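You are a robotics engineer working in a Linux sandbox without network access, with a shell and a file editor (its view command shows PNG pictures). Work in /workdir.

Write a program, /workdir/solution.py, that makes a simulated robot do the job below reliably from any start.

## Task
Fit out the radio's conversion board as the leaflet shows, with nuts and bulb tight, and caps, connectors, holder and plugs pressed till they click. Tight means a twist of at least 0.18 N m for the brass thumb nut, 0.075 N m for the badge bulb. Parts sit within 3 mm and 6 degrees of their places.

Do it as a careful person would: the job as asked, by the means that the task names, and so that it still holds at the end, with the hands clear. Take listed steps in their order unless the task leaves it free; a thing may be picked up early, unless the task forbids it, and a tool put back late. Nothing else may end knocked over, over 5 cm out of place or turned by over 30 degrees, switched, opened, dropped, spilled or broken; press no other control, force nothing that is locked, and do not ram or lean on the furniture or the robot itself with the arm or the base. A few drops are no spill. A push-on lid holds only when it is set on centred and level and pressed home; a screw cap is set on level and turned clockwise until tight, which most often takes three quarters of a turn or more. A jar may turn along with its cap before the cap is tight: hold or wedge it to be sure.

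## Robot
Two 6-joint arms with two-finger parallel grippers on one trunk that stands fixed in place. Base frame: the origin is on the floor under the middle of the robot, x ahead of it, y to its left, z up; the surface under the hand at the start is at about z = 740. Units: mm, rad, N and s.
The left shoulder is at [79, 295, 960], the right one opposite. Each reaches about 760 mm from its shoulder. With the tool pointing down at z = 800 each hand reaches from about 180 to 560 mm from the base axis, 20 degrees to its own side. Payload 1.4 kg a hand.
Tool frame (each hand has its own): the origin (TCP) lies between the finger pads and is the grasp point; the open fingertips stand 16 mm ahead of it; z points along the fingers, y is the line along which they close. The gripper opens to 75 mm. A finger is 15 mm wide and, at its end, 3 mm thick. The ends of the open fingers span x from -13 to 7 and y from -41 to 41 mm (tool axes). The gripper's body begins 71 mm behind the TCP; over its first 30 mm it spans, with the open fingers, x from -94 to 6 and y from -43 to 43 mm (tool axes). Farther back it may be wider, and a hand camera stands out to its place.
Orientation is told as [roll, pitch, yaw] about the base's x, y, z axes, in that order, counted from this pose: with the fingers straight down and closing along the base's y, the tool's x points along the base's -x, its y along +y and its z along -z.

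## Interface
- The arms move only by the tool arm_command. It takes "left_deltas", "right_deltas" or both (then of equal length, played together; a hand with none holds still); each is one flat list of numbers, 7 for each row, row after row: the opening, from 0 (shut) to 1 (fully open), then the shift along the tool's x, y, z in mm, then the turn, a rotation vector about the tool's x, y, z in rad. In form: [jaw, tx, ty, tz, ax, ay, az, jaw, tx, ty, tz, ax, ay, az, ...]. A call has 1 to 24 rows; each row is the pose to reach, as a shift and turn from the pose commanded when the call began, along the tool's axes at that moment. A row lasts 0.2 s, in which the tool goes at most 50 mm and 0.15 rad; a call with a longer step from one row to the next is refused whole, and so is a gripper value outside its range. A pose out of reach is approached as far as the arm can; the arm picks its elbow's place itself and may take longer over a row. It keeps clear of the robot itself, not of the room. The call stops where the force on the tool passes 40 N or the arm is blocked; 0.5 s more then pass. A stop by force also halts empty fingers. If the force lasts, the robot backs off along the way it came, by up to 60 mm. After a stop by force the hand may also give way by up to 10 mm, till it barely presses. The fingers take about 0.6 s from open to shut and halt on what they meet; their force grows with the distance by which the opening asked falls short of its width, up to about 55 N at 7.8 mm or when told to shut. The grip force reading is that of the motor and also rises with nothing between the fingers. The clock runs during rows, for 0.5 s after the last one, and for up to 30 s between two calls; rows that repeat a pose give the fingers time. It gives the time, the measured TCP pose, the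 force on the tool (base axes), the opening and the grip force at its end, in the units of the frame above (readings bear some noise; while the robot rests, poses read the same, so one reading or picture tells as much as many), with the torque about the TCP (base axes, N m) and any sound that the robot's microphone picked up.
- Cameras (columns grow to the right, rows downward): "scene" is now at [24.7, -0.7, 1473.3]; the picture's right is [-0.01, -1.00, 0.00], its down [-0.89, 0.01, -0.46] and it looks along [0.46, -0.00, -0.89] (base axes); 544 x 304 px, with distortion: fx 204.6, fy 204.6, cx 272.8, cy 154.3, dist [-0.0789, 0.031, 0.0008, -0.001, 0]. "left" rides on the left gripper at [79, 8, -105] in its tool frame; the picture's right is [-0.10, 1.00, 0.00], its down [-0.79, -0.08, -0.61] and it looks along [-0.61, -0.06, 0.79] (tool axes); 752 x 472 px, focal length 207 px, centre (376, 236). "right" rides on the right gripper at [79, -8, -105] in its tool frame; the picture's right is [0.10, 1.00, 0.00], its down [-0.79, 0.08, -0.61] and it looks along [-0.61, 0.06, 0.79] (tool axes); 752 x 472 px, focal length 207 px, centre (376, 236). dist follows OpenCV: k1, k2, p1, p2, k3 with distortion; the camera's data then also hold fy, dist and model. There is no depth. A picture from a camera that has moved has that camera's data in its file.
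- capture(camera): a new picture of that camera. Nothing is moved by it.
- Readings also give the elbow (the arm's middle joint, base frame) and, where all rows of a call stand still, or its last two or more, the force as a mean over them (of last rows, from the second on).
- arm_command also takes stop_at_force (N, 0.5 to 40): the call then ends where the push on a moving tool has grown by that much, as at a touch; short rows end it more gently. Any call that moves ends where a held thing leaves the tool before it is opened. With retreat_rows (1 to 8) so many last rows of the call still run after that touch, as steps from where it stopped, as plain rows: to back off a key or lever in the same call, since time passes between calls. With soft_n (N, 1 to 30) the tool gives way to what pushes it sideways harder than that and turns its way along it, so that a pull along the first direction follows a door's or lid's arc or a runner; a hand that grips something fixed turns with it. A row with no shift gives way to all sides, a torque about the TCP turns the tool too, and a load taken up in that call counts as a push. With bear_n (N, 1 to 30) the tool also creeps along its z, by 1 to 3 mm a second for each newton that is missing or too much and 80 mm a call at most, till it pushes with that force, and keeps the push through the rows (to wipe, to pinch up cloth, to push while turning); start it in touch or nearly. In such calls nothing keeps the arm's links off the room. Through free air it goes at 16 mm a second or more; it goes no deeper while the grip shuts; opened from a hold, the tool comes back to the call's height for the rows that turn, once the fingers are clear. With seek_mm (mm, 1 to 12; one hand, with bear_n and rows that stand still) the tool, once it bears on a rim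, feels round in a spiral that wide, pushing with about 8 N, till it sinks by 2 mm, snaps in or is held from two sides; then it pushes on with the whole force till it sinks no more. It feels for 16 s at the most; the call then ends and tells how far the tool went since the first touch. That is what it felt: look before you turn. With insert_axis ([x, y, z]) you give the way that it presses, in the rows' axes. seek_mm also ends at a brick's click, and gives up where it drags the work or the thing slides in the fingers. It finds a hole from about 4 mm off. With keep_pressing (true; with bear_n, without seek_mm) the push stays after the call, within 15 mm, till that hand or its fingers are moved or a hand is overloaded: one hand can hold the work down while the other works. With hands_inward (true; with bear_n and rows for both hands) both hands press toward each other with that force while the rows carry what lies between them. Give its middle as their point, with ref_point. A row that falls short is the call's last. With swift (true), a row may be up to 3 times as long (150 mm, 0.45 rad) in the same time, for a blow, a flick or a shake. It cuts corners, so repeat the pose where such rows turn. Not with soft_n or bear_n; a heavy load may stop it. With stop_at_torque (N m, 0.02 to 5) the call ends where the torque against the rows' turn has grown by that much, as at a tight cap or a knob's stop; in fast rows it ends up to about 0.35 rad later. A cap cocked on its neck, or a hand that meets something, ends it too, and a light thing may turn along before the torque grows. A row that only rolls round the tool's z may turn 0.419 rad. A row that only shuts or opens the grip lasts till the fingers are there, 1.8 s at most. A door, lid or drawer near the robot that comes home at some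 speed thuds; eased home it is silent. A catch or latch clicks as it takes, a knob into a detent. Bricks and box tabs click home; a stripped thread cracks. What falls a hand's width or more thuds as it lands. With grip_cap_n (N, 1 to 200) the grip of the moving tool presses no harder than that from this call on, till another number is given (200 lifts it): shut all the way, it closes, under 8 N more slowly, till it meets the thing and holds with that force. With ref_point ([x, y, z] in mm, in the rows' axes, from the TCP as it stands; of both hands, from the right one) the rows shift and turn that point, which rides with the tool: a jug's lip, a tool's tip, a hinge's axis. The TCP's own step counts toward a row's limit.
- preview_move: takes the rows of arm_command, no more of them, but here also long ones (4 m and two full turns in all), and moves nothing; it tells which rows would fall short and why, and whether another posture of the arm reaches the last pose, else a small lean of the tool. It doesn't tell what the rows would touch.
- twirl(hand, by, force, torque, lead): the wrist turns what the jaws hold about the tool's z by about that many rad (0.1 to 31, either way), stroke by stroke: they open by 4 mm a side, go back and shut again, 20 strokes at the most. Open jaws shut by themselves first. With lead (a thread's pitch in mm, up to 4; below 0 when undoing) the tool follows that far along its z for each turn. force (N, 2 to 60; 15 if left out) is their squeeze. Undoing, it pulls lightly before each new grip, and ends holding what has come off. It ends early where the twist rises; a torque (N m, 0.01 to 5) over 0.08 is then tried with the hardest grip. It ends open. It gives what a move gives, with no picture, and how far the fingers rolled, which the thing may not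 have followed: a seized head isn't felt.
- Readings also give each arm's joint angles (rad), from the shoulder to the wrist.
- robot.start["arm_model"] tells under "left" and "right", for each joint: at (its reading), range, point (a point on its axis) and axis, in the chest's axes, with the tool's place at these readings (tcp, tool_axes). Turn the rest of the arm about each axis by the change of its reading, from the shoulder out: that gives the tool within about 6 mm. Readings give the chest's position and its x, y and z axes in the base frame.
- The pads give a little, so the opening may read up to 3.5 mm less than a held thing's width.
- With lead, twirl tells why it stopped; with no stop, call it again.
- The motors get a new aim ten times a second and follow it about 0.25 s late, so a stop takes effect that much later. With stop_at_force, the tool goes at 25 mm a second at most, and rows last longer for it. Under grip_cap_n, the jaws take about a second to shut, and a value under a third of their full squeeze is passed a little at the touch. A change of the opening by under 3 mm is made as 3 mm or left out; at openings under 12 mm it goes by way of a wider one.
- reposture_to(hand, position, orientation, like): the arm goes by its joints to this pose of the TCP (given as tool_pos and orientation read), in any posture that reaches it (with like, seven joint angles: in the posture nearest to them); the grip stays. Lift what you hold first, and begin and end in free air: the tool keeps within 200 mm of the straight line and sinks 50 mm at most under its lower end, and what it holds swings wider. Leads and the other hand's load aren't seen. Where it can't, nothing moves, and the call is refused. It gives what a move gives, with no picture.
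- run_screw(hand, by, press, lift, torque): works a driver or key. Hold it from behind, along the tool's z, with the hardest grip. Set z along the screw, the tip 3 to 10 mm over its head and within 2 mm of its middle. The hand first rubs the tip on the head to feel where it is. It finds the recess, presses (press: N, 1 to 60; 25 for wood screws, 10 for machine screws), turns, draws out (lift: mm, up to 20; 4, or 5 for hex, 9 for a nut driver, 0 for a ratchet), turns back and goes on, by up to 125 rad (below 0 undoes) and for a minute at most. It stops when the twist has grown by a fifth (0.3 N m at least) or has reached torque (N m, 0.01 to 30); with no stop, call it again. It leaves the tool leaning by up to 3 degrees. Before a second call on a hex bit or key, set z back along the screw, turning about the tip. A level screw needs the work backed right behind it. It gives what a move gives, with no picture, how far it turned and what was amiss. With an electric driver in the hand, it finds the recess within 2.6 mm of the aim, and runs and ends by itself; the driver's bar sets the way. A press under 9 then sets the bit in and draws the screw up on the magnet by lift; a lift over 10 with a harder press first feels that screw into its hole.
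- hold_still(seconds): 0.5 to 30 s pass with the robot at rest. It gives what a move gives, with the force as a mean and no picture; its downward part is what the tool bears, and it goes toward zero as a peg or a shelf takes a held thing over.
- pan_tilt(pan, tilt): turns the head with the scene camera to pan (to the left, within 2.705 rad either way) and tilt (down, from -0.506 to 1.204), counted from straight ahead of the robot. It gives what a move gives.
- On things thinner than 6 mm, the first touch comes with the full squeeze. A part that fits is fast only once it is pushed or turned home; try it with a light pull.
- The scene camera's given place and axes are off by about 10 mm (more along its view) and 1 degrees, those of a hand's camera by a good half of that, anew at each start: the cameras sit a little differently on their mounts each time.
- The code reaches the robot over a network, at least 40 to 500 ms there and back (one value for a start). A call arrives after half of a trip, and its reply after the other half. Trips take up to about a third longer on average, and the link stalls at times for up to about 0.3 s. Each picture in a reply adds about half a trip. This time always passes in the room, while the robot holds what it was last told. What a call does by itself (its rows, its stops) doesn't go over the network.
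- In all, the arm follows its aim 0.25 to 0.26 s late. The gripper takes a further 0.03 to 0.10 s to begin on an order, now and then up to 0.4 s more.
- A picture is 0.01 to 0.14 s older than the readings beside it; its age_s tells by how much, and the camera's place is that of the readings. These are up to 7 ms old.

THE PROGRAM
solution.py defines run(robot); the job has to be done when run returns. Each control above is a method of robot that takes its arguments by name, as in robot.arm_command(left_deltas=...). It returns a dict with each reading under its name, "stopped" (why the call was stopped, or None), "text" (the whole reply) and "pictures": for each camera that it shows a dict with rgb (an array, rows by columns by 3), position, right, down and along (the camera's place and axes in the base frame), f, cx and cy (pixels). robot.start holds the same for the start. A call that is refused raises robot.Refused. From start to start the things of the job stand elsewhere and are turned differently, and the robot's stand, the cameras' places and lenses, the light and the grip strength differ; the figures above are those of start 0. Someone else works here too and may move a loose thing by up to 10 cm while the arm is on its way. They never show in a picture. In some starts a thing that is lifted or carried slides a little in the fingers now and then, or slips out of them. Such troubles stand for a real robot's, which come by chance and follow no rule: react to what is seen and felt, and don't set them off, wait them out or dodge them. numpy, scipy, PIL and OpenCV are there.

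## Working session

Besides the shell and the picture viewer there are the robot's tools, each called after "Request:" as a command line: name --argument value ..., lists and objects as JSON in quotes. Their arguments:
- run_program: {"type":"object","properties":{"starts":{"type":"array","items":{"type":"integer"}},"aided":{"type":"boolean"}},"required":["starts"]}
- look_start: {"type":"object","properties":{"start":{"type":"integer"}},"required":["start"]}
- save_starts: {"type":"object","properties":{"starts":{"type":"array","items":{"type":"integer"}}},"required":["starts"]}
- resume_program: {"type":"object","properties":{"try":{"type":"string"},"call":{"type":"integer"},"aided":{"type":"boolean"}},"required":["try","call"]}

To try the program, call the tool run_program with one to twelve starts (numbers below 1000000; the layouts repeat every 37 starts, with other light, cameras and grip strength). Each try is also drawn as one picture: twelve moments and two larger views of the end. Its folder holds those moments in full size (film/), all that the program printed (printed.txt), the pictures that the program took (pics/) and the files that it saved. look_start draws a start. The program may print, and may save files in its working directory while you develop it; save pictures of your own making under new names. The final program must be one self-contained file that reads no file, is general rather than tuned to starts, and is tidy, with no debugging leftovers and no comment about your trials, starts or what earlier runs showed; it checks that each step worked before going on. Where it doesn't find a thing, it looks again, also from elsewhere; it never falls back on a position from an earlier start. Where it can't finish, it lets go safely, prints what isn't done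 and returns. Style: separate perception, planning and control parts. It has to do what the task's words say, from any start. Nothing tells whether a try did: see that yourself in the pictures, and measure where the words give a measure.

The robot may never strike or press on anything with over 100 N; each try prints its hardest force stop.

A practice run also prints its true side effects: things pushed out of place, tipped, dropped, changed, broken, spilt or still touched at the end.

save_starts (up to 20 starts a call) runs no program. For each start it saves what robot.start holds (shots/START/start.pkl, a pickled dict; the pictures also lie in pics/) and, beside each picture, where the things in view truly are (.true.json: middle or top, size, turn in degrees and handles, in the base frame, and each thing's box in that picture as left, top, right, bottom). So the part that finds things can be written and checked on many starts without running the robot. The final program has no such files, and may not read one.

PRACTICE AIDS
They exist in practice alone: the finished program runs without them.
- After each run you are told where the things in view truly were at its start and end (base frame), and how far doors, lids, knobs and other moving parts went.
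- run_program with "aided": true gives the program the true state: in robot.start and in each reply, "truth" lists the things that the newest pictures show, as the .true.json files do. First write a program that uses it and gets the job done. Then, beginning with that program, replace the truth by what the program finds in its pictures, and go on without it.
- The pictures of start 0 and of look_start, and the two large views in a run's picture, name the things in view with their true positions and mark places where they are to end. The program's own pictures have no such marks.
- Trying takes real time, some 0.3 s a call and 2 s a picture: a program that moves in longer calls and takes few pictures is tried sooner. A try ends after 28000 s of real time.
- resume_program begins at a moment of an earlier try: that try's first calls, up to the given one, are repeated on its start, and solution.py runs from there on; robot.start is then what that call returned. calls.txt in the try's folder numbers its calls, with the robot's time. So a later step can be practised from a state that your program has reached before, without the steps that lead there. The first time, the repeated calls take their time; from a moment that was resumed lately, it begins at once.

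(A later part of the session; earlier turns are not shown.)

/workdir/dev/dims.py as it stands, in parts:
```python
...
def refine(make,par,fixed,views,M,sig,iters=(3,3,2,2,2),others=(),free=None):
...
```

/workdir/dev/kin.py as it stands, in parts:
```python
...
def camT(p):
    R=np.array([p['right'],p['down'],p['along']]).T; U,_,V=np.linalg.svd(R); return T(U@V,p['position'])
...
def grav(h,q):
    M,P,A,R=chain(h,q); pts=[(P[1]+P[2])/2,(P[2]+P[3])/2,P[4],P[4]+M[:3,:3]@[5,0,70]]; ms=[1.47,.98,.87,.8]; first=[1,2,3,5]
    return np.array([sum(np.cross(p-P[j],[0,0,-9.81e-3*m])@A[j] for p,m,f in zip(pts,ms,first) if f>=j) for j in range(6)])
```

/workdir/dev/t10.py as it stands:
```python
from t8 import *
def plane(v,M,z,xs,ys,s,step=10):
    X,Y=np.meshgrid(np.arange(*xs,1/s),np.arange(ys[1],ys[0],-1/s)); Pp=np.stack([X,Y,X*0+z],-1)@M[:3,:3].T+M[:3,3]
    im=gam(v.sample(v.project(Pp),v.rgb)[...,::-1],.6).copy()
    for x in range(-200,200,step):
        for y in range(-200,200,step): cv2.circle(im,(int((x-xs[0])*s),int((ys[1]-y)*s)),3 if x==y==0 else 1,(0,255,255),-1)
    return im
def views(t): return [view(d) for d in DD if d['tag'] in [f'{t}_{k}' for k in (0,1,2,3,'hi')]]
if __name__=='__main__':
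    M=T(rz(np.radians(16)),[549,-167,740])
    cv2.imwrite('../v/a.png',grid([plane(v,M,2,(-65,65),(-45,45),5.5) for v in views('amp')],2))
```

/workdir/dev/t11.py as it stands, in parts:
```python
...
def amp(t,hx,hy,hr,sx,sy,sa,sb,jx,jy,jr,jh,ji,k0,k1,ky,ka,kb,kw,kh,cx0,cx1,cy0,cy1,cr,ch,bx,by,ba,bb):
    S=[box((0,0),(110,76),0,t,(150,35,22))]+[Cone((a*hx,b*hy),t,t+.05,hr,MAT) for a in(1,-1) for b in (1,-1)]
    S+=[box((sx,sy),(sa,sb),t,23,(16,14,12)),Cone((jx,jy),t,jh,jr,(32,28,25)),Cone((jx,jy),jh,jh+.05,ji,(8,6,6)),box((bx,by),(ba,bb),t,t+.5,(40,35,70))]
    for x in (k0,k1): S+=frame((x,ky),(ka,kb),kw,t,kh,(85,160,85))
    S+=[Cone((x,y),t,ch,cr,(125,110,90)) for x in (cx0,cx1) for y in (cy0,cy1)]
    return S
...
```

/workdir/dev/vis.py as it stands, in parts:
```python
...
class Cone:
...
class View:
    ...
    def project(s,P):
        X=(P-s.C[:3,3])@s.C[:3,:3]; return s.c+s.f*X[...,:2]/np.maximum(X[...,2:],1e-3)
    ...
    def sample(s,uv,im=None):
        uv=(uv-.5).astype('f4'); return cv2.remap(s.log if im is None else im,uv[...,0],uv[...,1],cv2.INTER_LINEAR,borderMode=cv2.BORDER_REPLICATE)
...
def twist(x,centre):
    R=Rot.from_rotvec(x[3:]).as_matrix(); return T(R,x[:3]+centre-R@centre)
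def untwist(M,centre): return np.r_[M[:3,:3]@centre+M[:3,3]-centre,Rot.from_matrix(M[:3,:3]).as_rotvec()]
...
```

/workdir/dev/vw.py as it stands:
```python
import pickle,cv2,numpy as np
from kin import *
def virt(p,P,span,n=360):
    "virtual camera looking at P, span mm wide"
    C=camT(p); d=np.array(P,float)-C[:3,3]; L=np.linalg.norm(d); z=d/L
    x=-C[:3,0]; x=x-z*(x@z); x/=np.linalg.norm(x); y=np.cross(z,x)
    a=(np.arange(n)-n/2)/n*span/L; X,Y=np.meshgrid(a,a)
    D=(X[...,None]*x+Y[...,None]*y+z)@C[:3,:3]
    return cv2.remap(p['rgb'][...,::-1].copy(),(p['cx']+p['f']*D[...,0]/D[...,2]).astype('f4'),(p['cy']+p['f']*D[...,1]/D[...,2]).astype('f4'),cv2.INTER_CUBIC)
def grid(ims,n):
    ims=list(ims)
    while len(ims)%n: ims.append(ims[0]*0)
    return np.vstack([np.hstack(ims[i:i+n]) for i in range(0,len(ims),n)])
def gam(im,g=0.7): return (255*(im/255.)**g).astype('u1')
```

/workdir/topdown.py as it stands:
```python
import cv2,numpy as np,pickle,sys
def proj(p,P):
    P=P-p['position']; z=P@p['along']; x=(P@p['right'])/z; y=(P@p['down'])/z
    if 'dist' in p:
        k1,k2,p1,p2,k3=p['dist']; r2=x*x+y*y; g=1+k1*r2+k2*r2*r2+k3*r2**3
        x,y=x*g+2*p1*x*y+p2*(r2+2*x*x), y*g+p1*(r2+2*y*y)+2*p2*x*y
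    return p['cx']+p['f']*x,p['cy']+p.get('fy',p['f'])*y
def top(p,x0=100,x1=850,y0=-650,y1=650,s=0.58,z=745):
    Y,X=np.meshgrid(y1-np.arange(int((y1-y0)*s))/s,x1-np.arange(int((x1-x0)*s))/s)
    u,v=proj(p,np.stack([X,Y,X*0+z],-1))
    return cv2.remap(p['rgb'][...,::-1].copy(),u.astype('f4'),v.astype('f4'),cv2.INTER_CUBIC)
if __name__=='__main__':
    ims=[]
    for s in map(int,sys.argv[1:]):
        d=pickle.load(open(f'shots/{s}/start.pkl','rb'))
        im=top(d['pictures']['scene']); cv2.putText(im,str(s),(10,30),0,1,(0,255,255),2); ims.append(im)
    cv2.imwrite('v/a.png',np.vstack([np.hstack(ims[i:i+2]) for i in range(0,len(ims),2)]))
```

View /workdir/v/a.png

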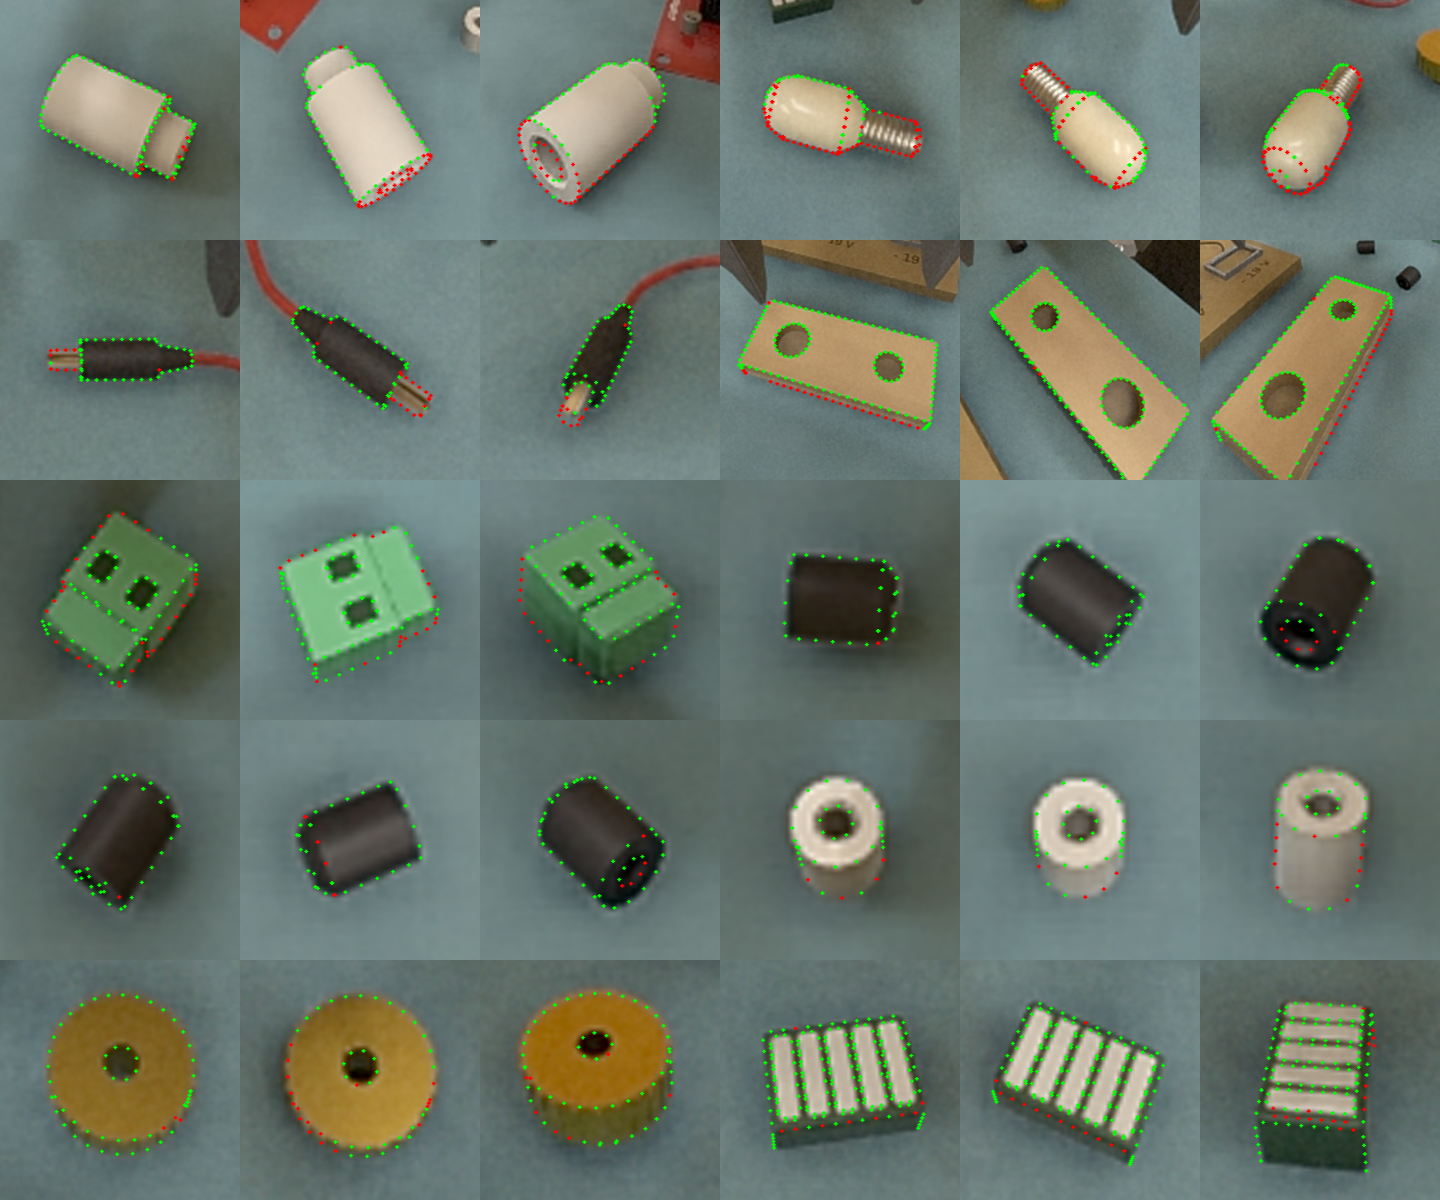

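```bash
cd /workdir/dev && export OMP_NUM_THREADS=1 OPENBLAS_NUM_THREADS=1
df -h /workdir | tail -1; du -sh ../runs/005_start0/pics; ls ../runs/005_start0/pics | head -4; head -5 ../runs/005_start0/calls.txt | cut -c1-200; cat > t14.py <<'E'
from dims import *
from scipy.optimize import least_squares
np.set_printoptions(precision=2,suppress=True,linewidth=170)
D=[d for d in pickle.load(open('../runs/005_start0/data.pkl','rb')) if d['tag'].startswith('board')]
par,Cs=pickle.load(open('board0.pkl','rb')); d2r=np.pi/180; k=np.array([1,1,1,d2r,d2r,d2r])
for h in ('left','right'):
    I=[i for i,d in enumerate(D) if d['h']==h]; Q=[ik(h,camT(D[i]['p'])@inv(MOUNT[h])) for i in I]; G=[grav(h,q) for q in Q]
    for name,sb,sc,sk,ss in (('base',[4,4,3,.5,.5,.3],1e-4,.1,1e-6),('comp',[4,4,3,.01,.01,.3],.3,.1,1e-6),('both',[4,4,3,.5,.5,.3],.3,.1,1e-6),('scale',[4,4,3,.5,.5,.3],.3,.1,.01)):
        sig=np.r_[[2]*6,sb,4,4,4,.4,.4,.4,[sc]*6,[sk]*6,[ss]*6]
        def res(x,full=False):
            r=[]
            for i,q,g in zip(I,Q,G):
                C=twist(x[6:12]*k,np.array([60,300*SIDE[h],960.]))@fk(h,q+d2r*(x[:6]+x[18:24]*g+x[24:30]*np.tanh(g/.05))+x[30:36]*(q-np.mean(Q,0)))@twist(x[12:18]*k,np.zeros(3))@MOUNT[h]
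                r.append(untwist(C@inv(Cs[i]),np.array([476,76,752.]))/k)
            r=np.array(r)
            return r if full else np.r_[(r/[.4,.4,.4,.15,.15,.15]).ravel(),x/sig]
        s=least_squares(res,np.zeros(36),loss='soft_l1',x_scale=sig); x=s.x
        print(h,name,round(s.cost),res(x,1).std(0)); print('   off',x[:6],'base',x[6:12],'mount',x[12:18],'\n   comp',x[19:24],'back',x[25:30],'scale',x[30:]*100)
E
python3 t14.py
```

```text
/dev/vda        252G  1.8G   80G   3% /
71M	../runs/005_start0/pics
000_left.json
000_left.png
000_right.json
000_right.png
1 1.0 s reposture_to
2 1.2 s capture
3 2.3 s reposture_to
4 2.5 s capture
5 3.8 s reposture_to
left base 104 [0.54 0.72 0.44 0.17 0.15 0.09]
   off [ 1.27  0.95 -0.09 -1.52  2.29 -2.05] base [-4.57  2.12 -1.65  0.09 -0.68 -0.02] mount [-8.03  2.22 -2.09 -0.48 -0.26  0.04] 
   comp [-0.  0.  0. -0.  0.] back [ 0.   -0.    0.08  0.09  0.02] scale [ 0. -0.  0. -0.  0. -0.]
left comp 123 [0.57 0.69 0.55 0.19 0.16 0.12]
   off [ 1.13  0.33 -0.05 -1.57  2.5  -2.25] base [-4.57  1.09 -1.68  0.01 -0.01 -0.02] mount [-7.81  2.03 -2.41 -0.51 -0.3   0.05] 
   comp [-0.    0.02  0.01 -0.52  0.01] back [ 0.   -0.    0.07  0.08  0.01] scale [ 0. -0.  0. -0.  0. -0.]
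left both 103 [0.54 0.7  0.43 0.16 0.16 0.09]
   off [ 1.25  0.92 -0.18 -1.47  2.28 -2.07] base [-4.8   2.05 -1.68  0.1  -0.67 -0.02] mount [-8.01  2.22 -1.87 -0.48 -0.27  0.04] 
   comp [ 0.    0.    0.1  -0.1   0.01] back [ 0.   -0.    0.07  0.12  0.02] scale [ 0.  0.  0. -0.  0. -0.]
left scale 100 [0.53 0.7  0.42 0.16 0.16 0.09]
   off [ 1.26  0.5   0.01 -1.25  2.29 -2.06] base [-4.15  1.85 -2.55  0.05 -0.72 -0.02] mount [-7.85  2.19 -1.15 -0.49 -0.26  0.04] 
   comp [ 0.02 -0.02 -0.    0.03  0.01] back [0.   0.   0.07 0.12 0.02] scale [ 0.42  0.1   0.07 -0.29  0.1  -0.03]
right base 144 [0.8  1.46 1.21 0.2  0.18 0.1 ]
   off [-0.7   0.75 -0.29  1.46 -0.82 -4.35] base [ 3.32  6.42 -1.71 -0.69 -0.4  -0.01] mount [ 1.08  1.46 -3.31  0.04  0.19 -0.09] 
   comp [-0.  0.  0. -0.  0.] back [ 0.   -0.    0.03  0.08  0.04] scale [ 0. -0.  0. -0.  0. -0.]
right comp 186 [0.94 1.55 1.58 0.21 0.18 0.12]
   off [-0.98  1.03 -1.85  1.6  -0.28 -4.83] base [ 1.14  8.14 -1.38 -0.01 -0.01 -0.02] mount [ 1.35  1.9  -2.64  0.01  0.13 -0.09] 
   comp [0.   0.2  0.17 0.24 0.02] back [ 0.   -0.    0.05  0.08  0.04] scale [ 0.  0. -0.  0. -0. -0.]
right both 141 [0.79 1.43 1.19 0.2  0.18 0.1 ]
   off [-0.7   0.93 -0.44  1.54 -0.8  -4.36] base [ 2.8   5.96 -1.23 -0.64 -0.43 -0.01] mount [ 1.21  1.5  -2.5   0.03  0.16 -0.09] 
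   comp [-0.   -0.02  0.21  0.04  0.02] back [ 0.   -0.    0.01  0.1   0.04] scale [ 0.  0. -0.  0. -0. -0.]
right scale 138 [0.78 1.41 1.14 0.19 0.17 0.1 ]
   off [-0.71  1.86 -0.84  1.26 -0.8  -4.37] base [ 2.82  6.1  -0.17 -0.6  -0.47 -0.01] mount [ 1.27  1.48 -1.68  0.03  0.16 -0.09] 
   comp [-0.08  0.08  0.5  -0.03  0.01] back [ 0.   -0.   -0.    0.09  0.02] scale [ 0.29  1.04  0.18  0.64 -0.16 -0.06]
```

```bash
cd /workdir/dev && export OMP_NUM_THREADS=1 OPENBLAS_NUM_THREADS=1 && cat > t15.py <<'E'
from t11 import *
D=[d for d in DD if d['tag'].startswith('board')]; par,Cs=pickle.load(open('board0.pkl','rb')); print({k:round(v,2) for k,v in par.items()})
def VV():
    V=[]
    for d,C in zip(D,Cs): v=View(d['p'],C); v.mask[300:,190:570]=1; v.C0=C.copy(); V.append(v)
    return V
sig=(.05,.05,.05,1e-4,1e-4,1e-4)
def bar(hy,hr): return [box((0,0),(22,90),0,12,(195,145,90))]+[Cone((0,s*hy),12,12.05,hr,(60,50,35)) for s in (1,-1)]
print(refine(bar,dict(hy=34,hr=3.65),['hy'],VV(),T(rz(np.radians(-160)),[300,186,738]),sig,(4,3,2,2),free=[3,3,3,.02,.02,.02])[:3,3])
def pcb(hr): return amp(t=1.6,hx=49,hy=32,hr=hr,sx=0,sy=9,sa=38,sb=26,jx=-42,jy=0,jr=7,jh=13,ji=3.5,k0=-18,k1=18,ky=-27,ka=15.8,kb=10.8,kw=2.2,kh=8.6,cx0=-27,cx1=27,cy0=-11,cy1=24.3,cr=4,ch=9.7,bx=46,by=0,ba=15.4,bb=28.5)
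print(refine(pcb,dict(hr=2.4),[],VV(),T(rz(np.radians(16)),[549,-167,738]),sig,(4,3,2,2),free=[3,3,3,.02,.02,.02])[:3,3])
V=VV(); B=T(rz(np.radians(-93)),[476,76,740]); ims=[]
def side(v,o,ex,xs,ys,s):
    X,Y=np.meshgrid(np.arange(*xs,1/s),np.arange(ys[1],ys[0],-1/s)); Pp=(np.array(o)+X[...,None]*np.array(ex)+Y[...,None]*[0,0,1])@B[:3,:3].T+B[:3,3]
    im=gam(v.sample(v.project(Pp),v.rgb)[...,::-1],.6).copy()
    for z in range(-10,90,10): cv2.line(im,(0,int((ys[1]-z)*s)),(25,int((ys[1]-z)*s)),(0,255,255))
    return im
for o in ([-58.4,18.5,0],[-58.4,86.5,0],[-13.6,-76.9,0],[-111.7,-12.85,0],[86,50.5,0],[0,-95,0]):
    def el(v): d=(inv(B)@v.C)[:3,3]-o-[0,0,30]; uv=v.project(B[:3,:3]@(np.array(o)+[0,0,30])+B[:3,3]); return np.linalg.norm(d)**2/np.hypot(*d[:2])+1e3*(not(20<uv[0]<730 and 20<uv[1]<200))
    for v in sorted(V,key=el)[:2]:
        d=(inv(B)@v.C)[:3,3]-o; e=np.array([-d[1],d[0],0])/np.hypot(*d[:2]); ims.append(side(v,o,e if o[0] else [1,0,0],(-20,20),(-10,85),6))
cv2.imwrite('../v/a.png',grid(ims,6))
E
python3 t15.py
```

```text
{'t': np.float64(11.55), 'px0': np.float64(-111.77), 'px1': np.float64(-13.56), 'py0': np.float64(-76.94), 'py1': np.float64(-12.84), 'pr': np.float64(1.39), 'ph': np.float64(36.67), 'tx': np.float64(-58.54), 'ty': np.float64(52.42), 'ta': np.float64(112.86), 'tb': np.float64(44.4), 'tw': np.float64(4.35), 'th': np.float64(17.03), 'sx': np.float64(-58.46), 'sy0': np.float64(18.57), 'sy1': np.float64(86.61), 'sr': np.float64(2.73), 'lx': np.float64(86.02), 'ly': np.float64(50.5), 'lr': np.float64(18.06), 'lh': np.float64(23.54), 'li': np.float64(9.06), 'c0': np.float64(43.81), 'c1': np.float64(100.03), 'cy': np.float64(-51.94), 'ca': np.float64(30.85), 'cb': np.float64(20.86), 'cw': np.float64(2.95), 'ch': np.float64(16.39)}
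good 0.85 rms 0.3 hr=3.54(0.03)
[300.5970672  187.75499594 736.88475196]
good 0.47 rms 0.33 hr=2.40(1.00)
[ 547.29328624 -168.30375353  736.36534225]
```

View /workdir/v/a.png

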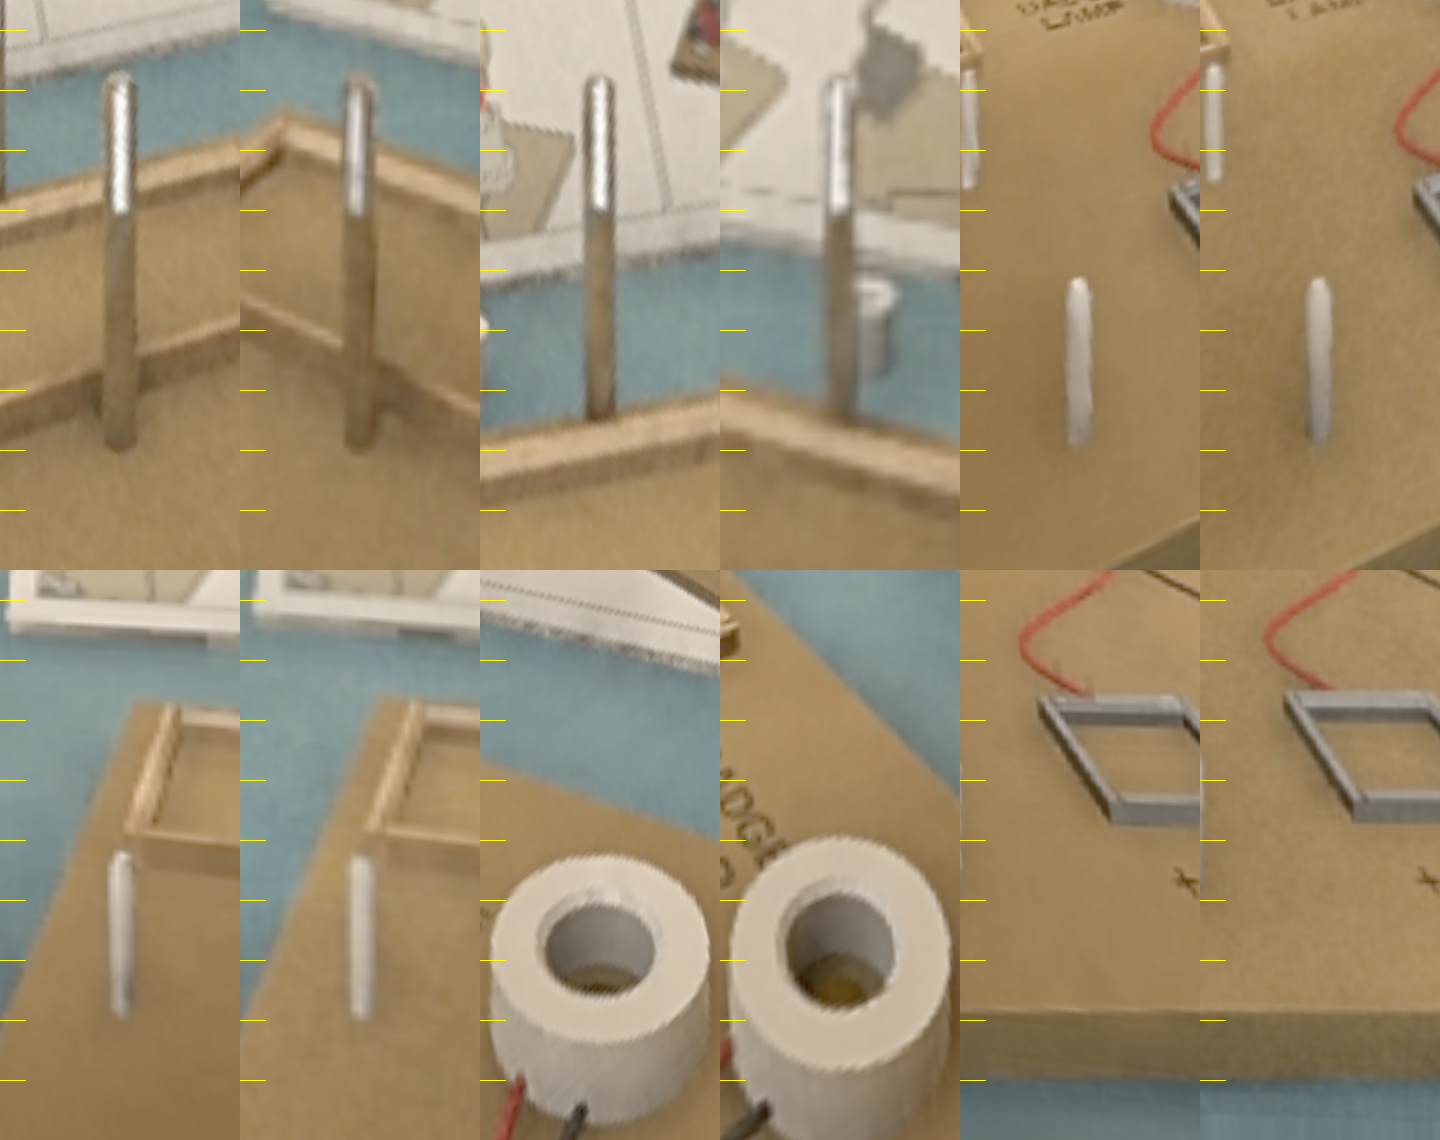

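```bash
cd /workdir && python3 topdown.py 1 3 4 6 9 12
```

```text
(no output)
```

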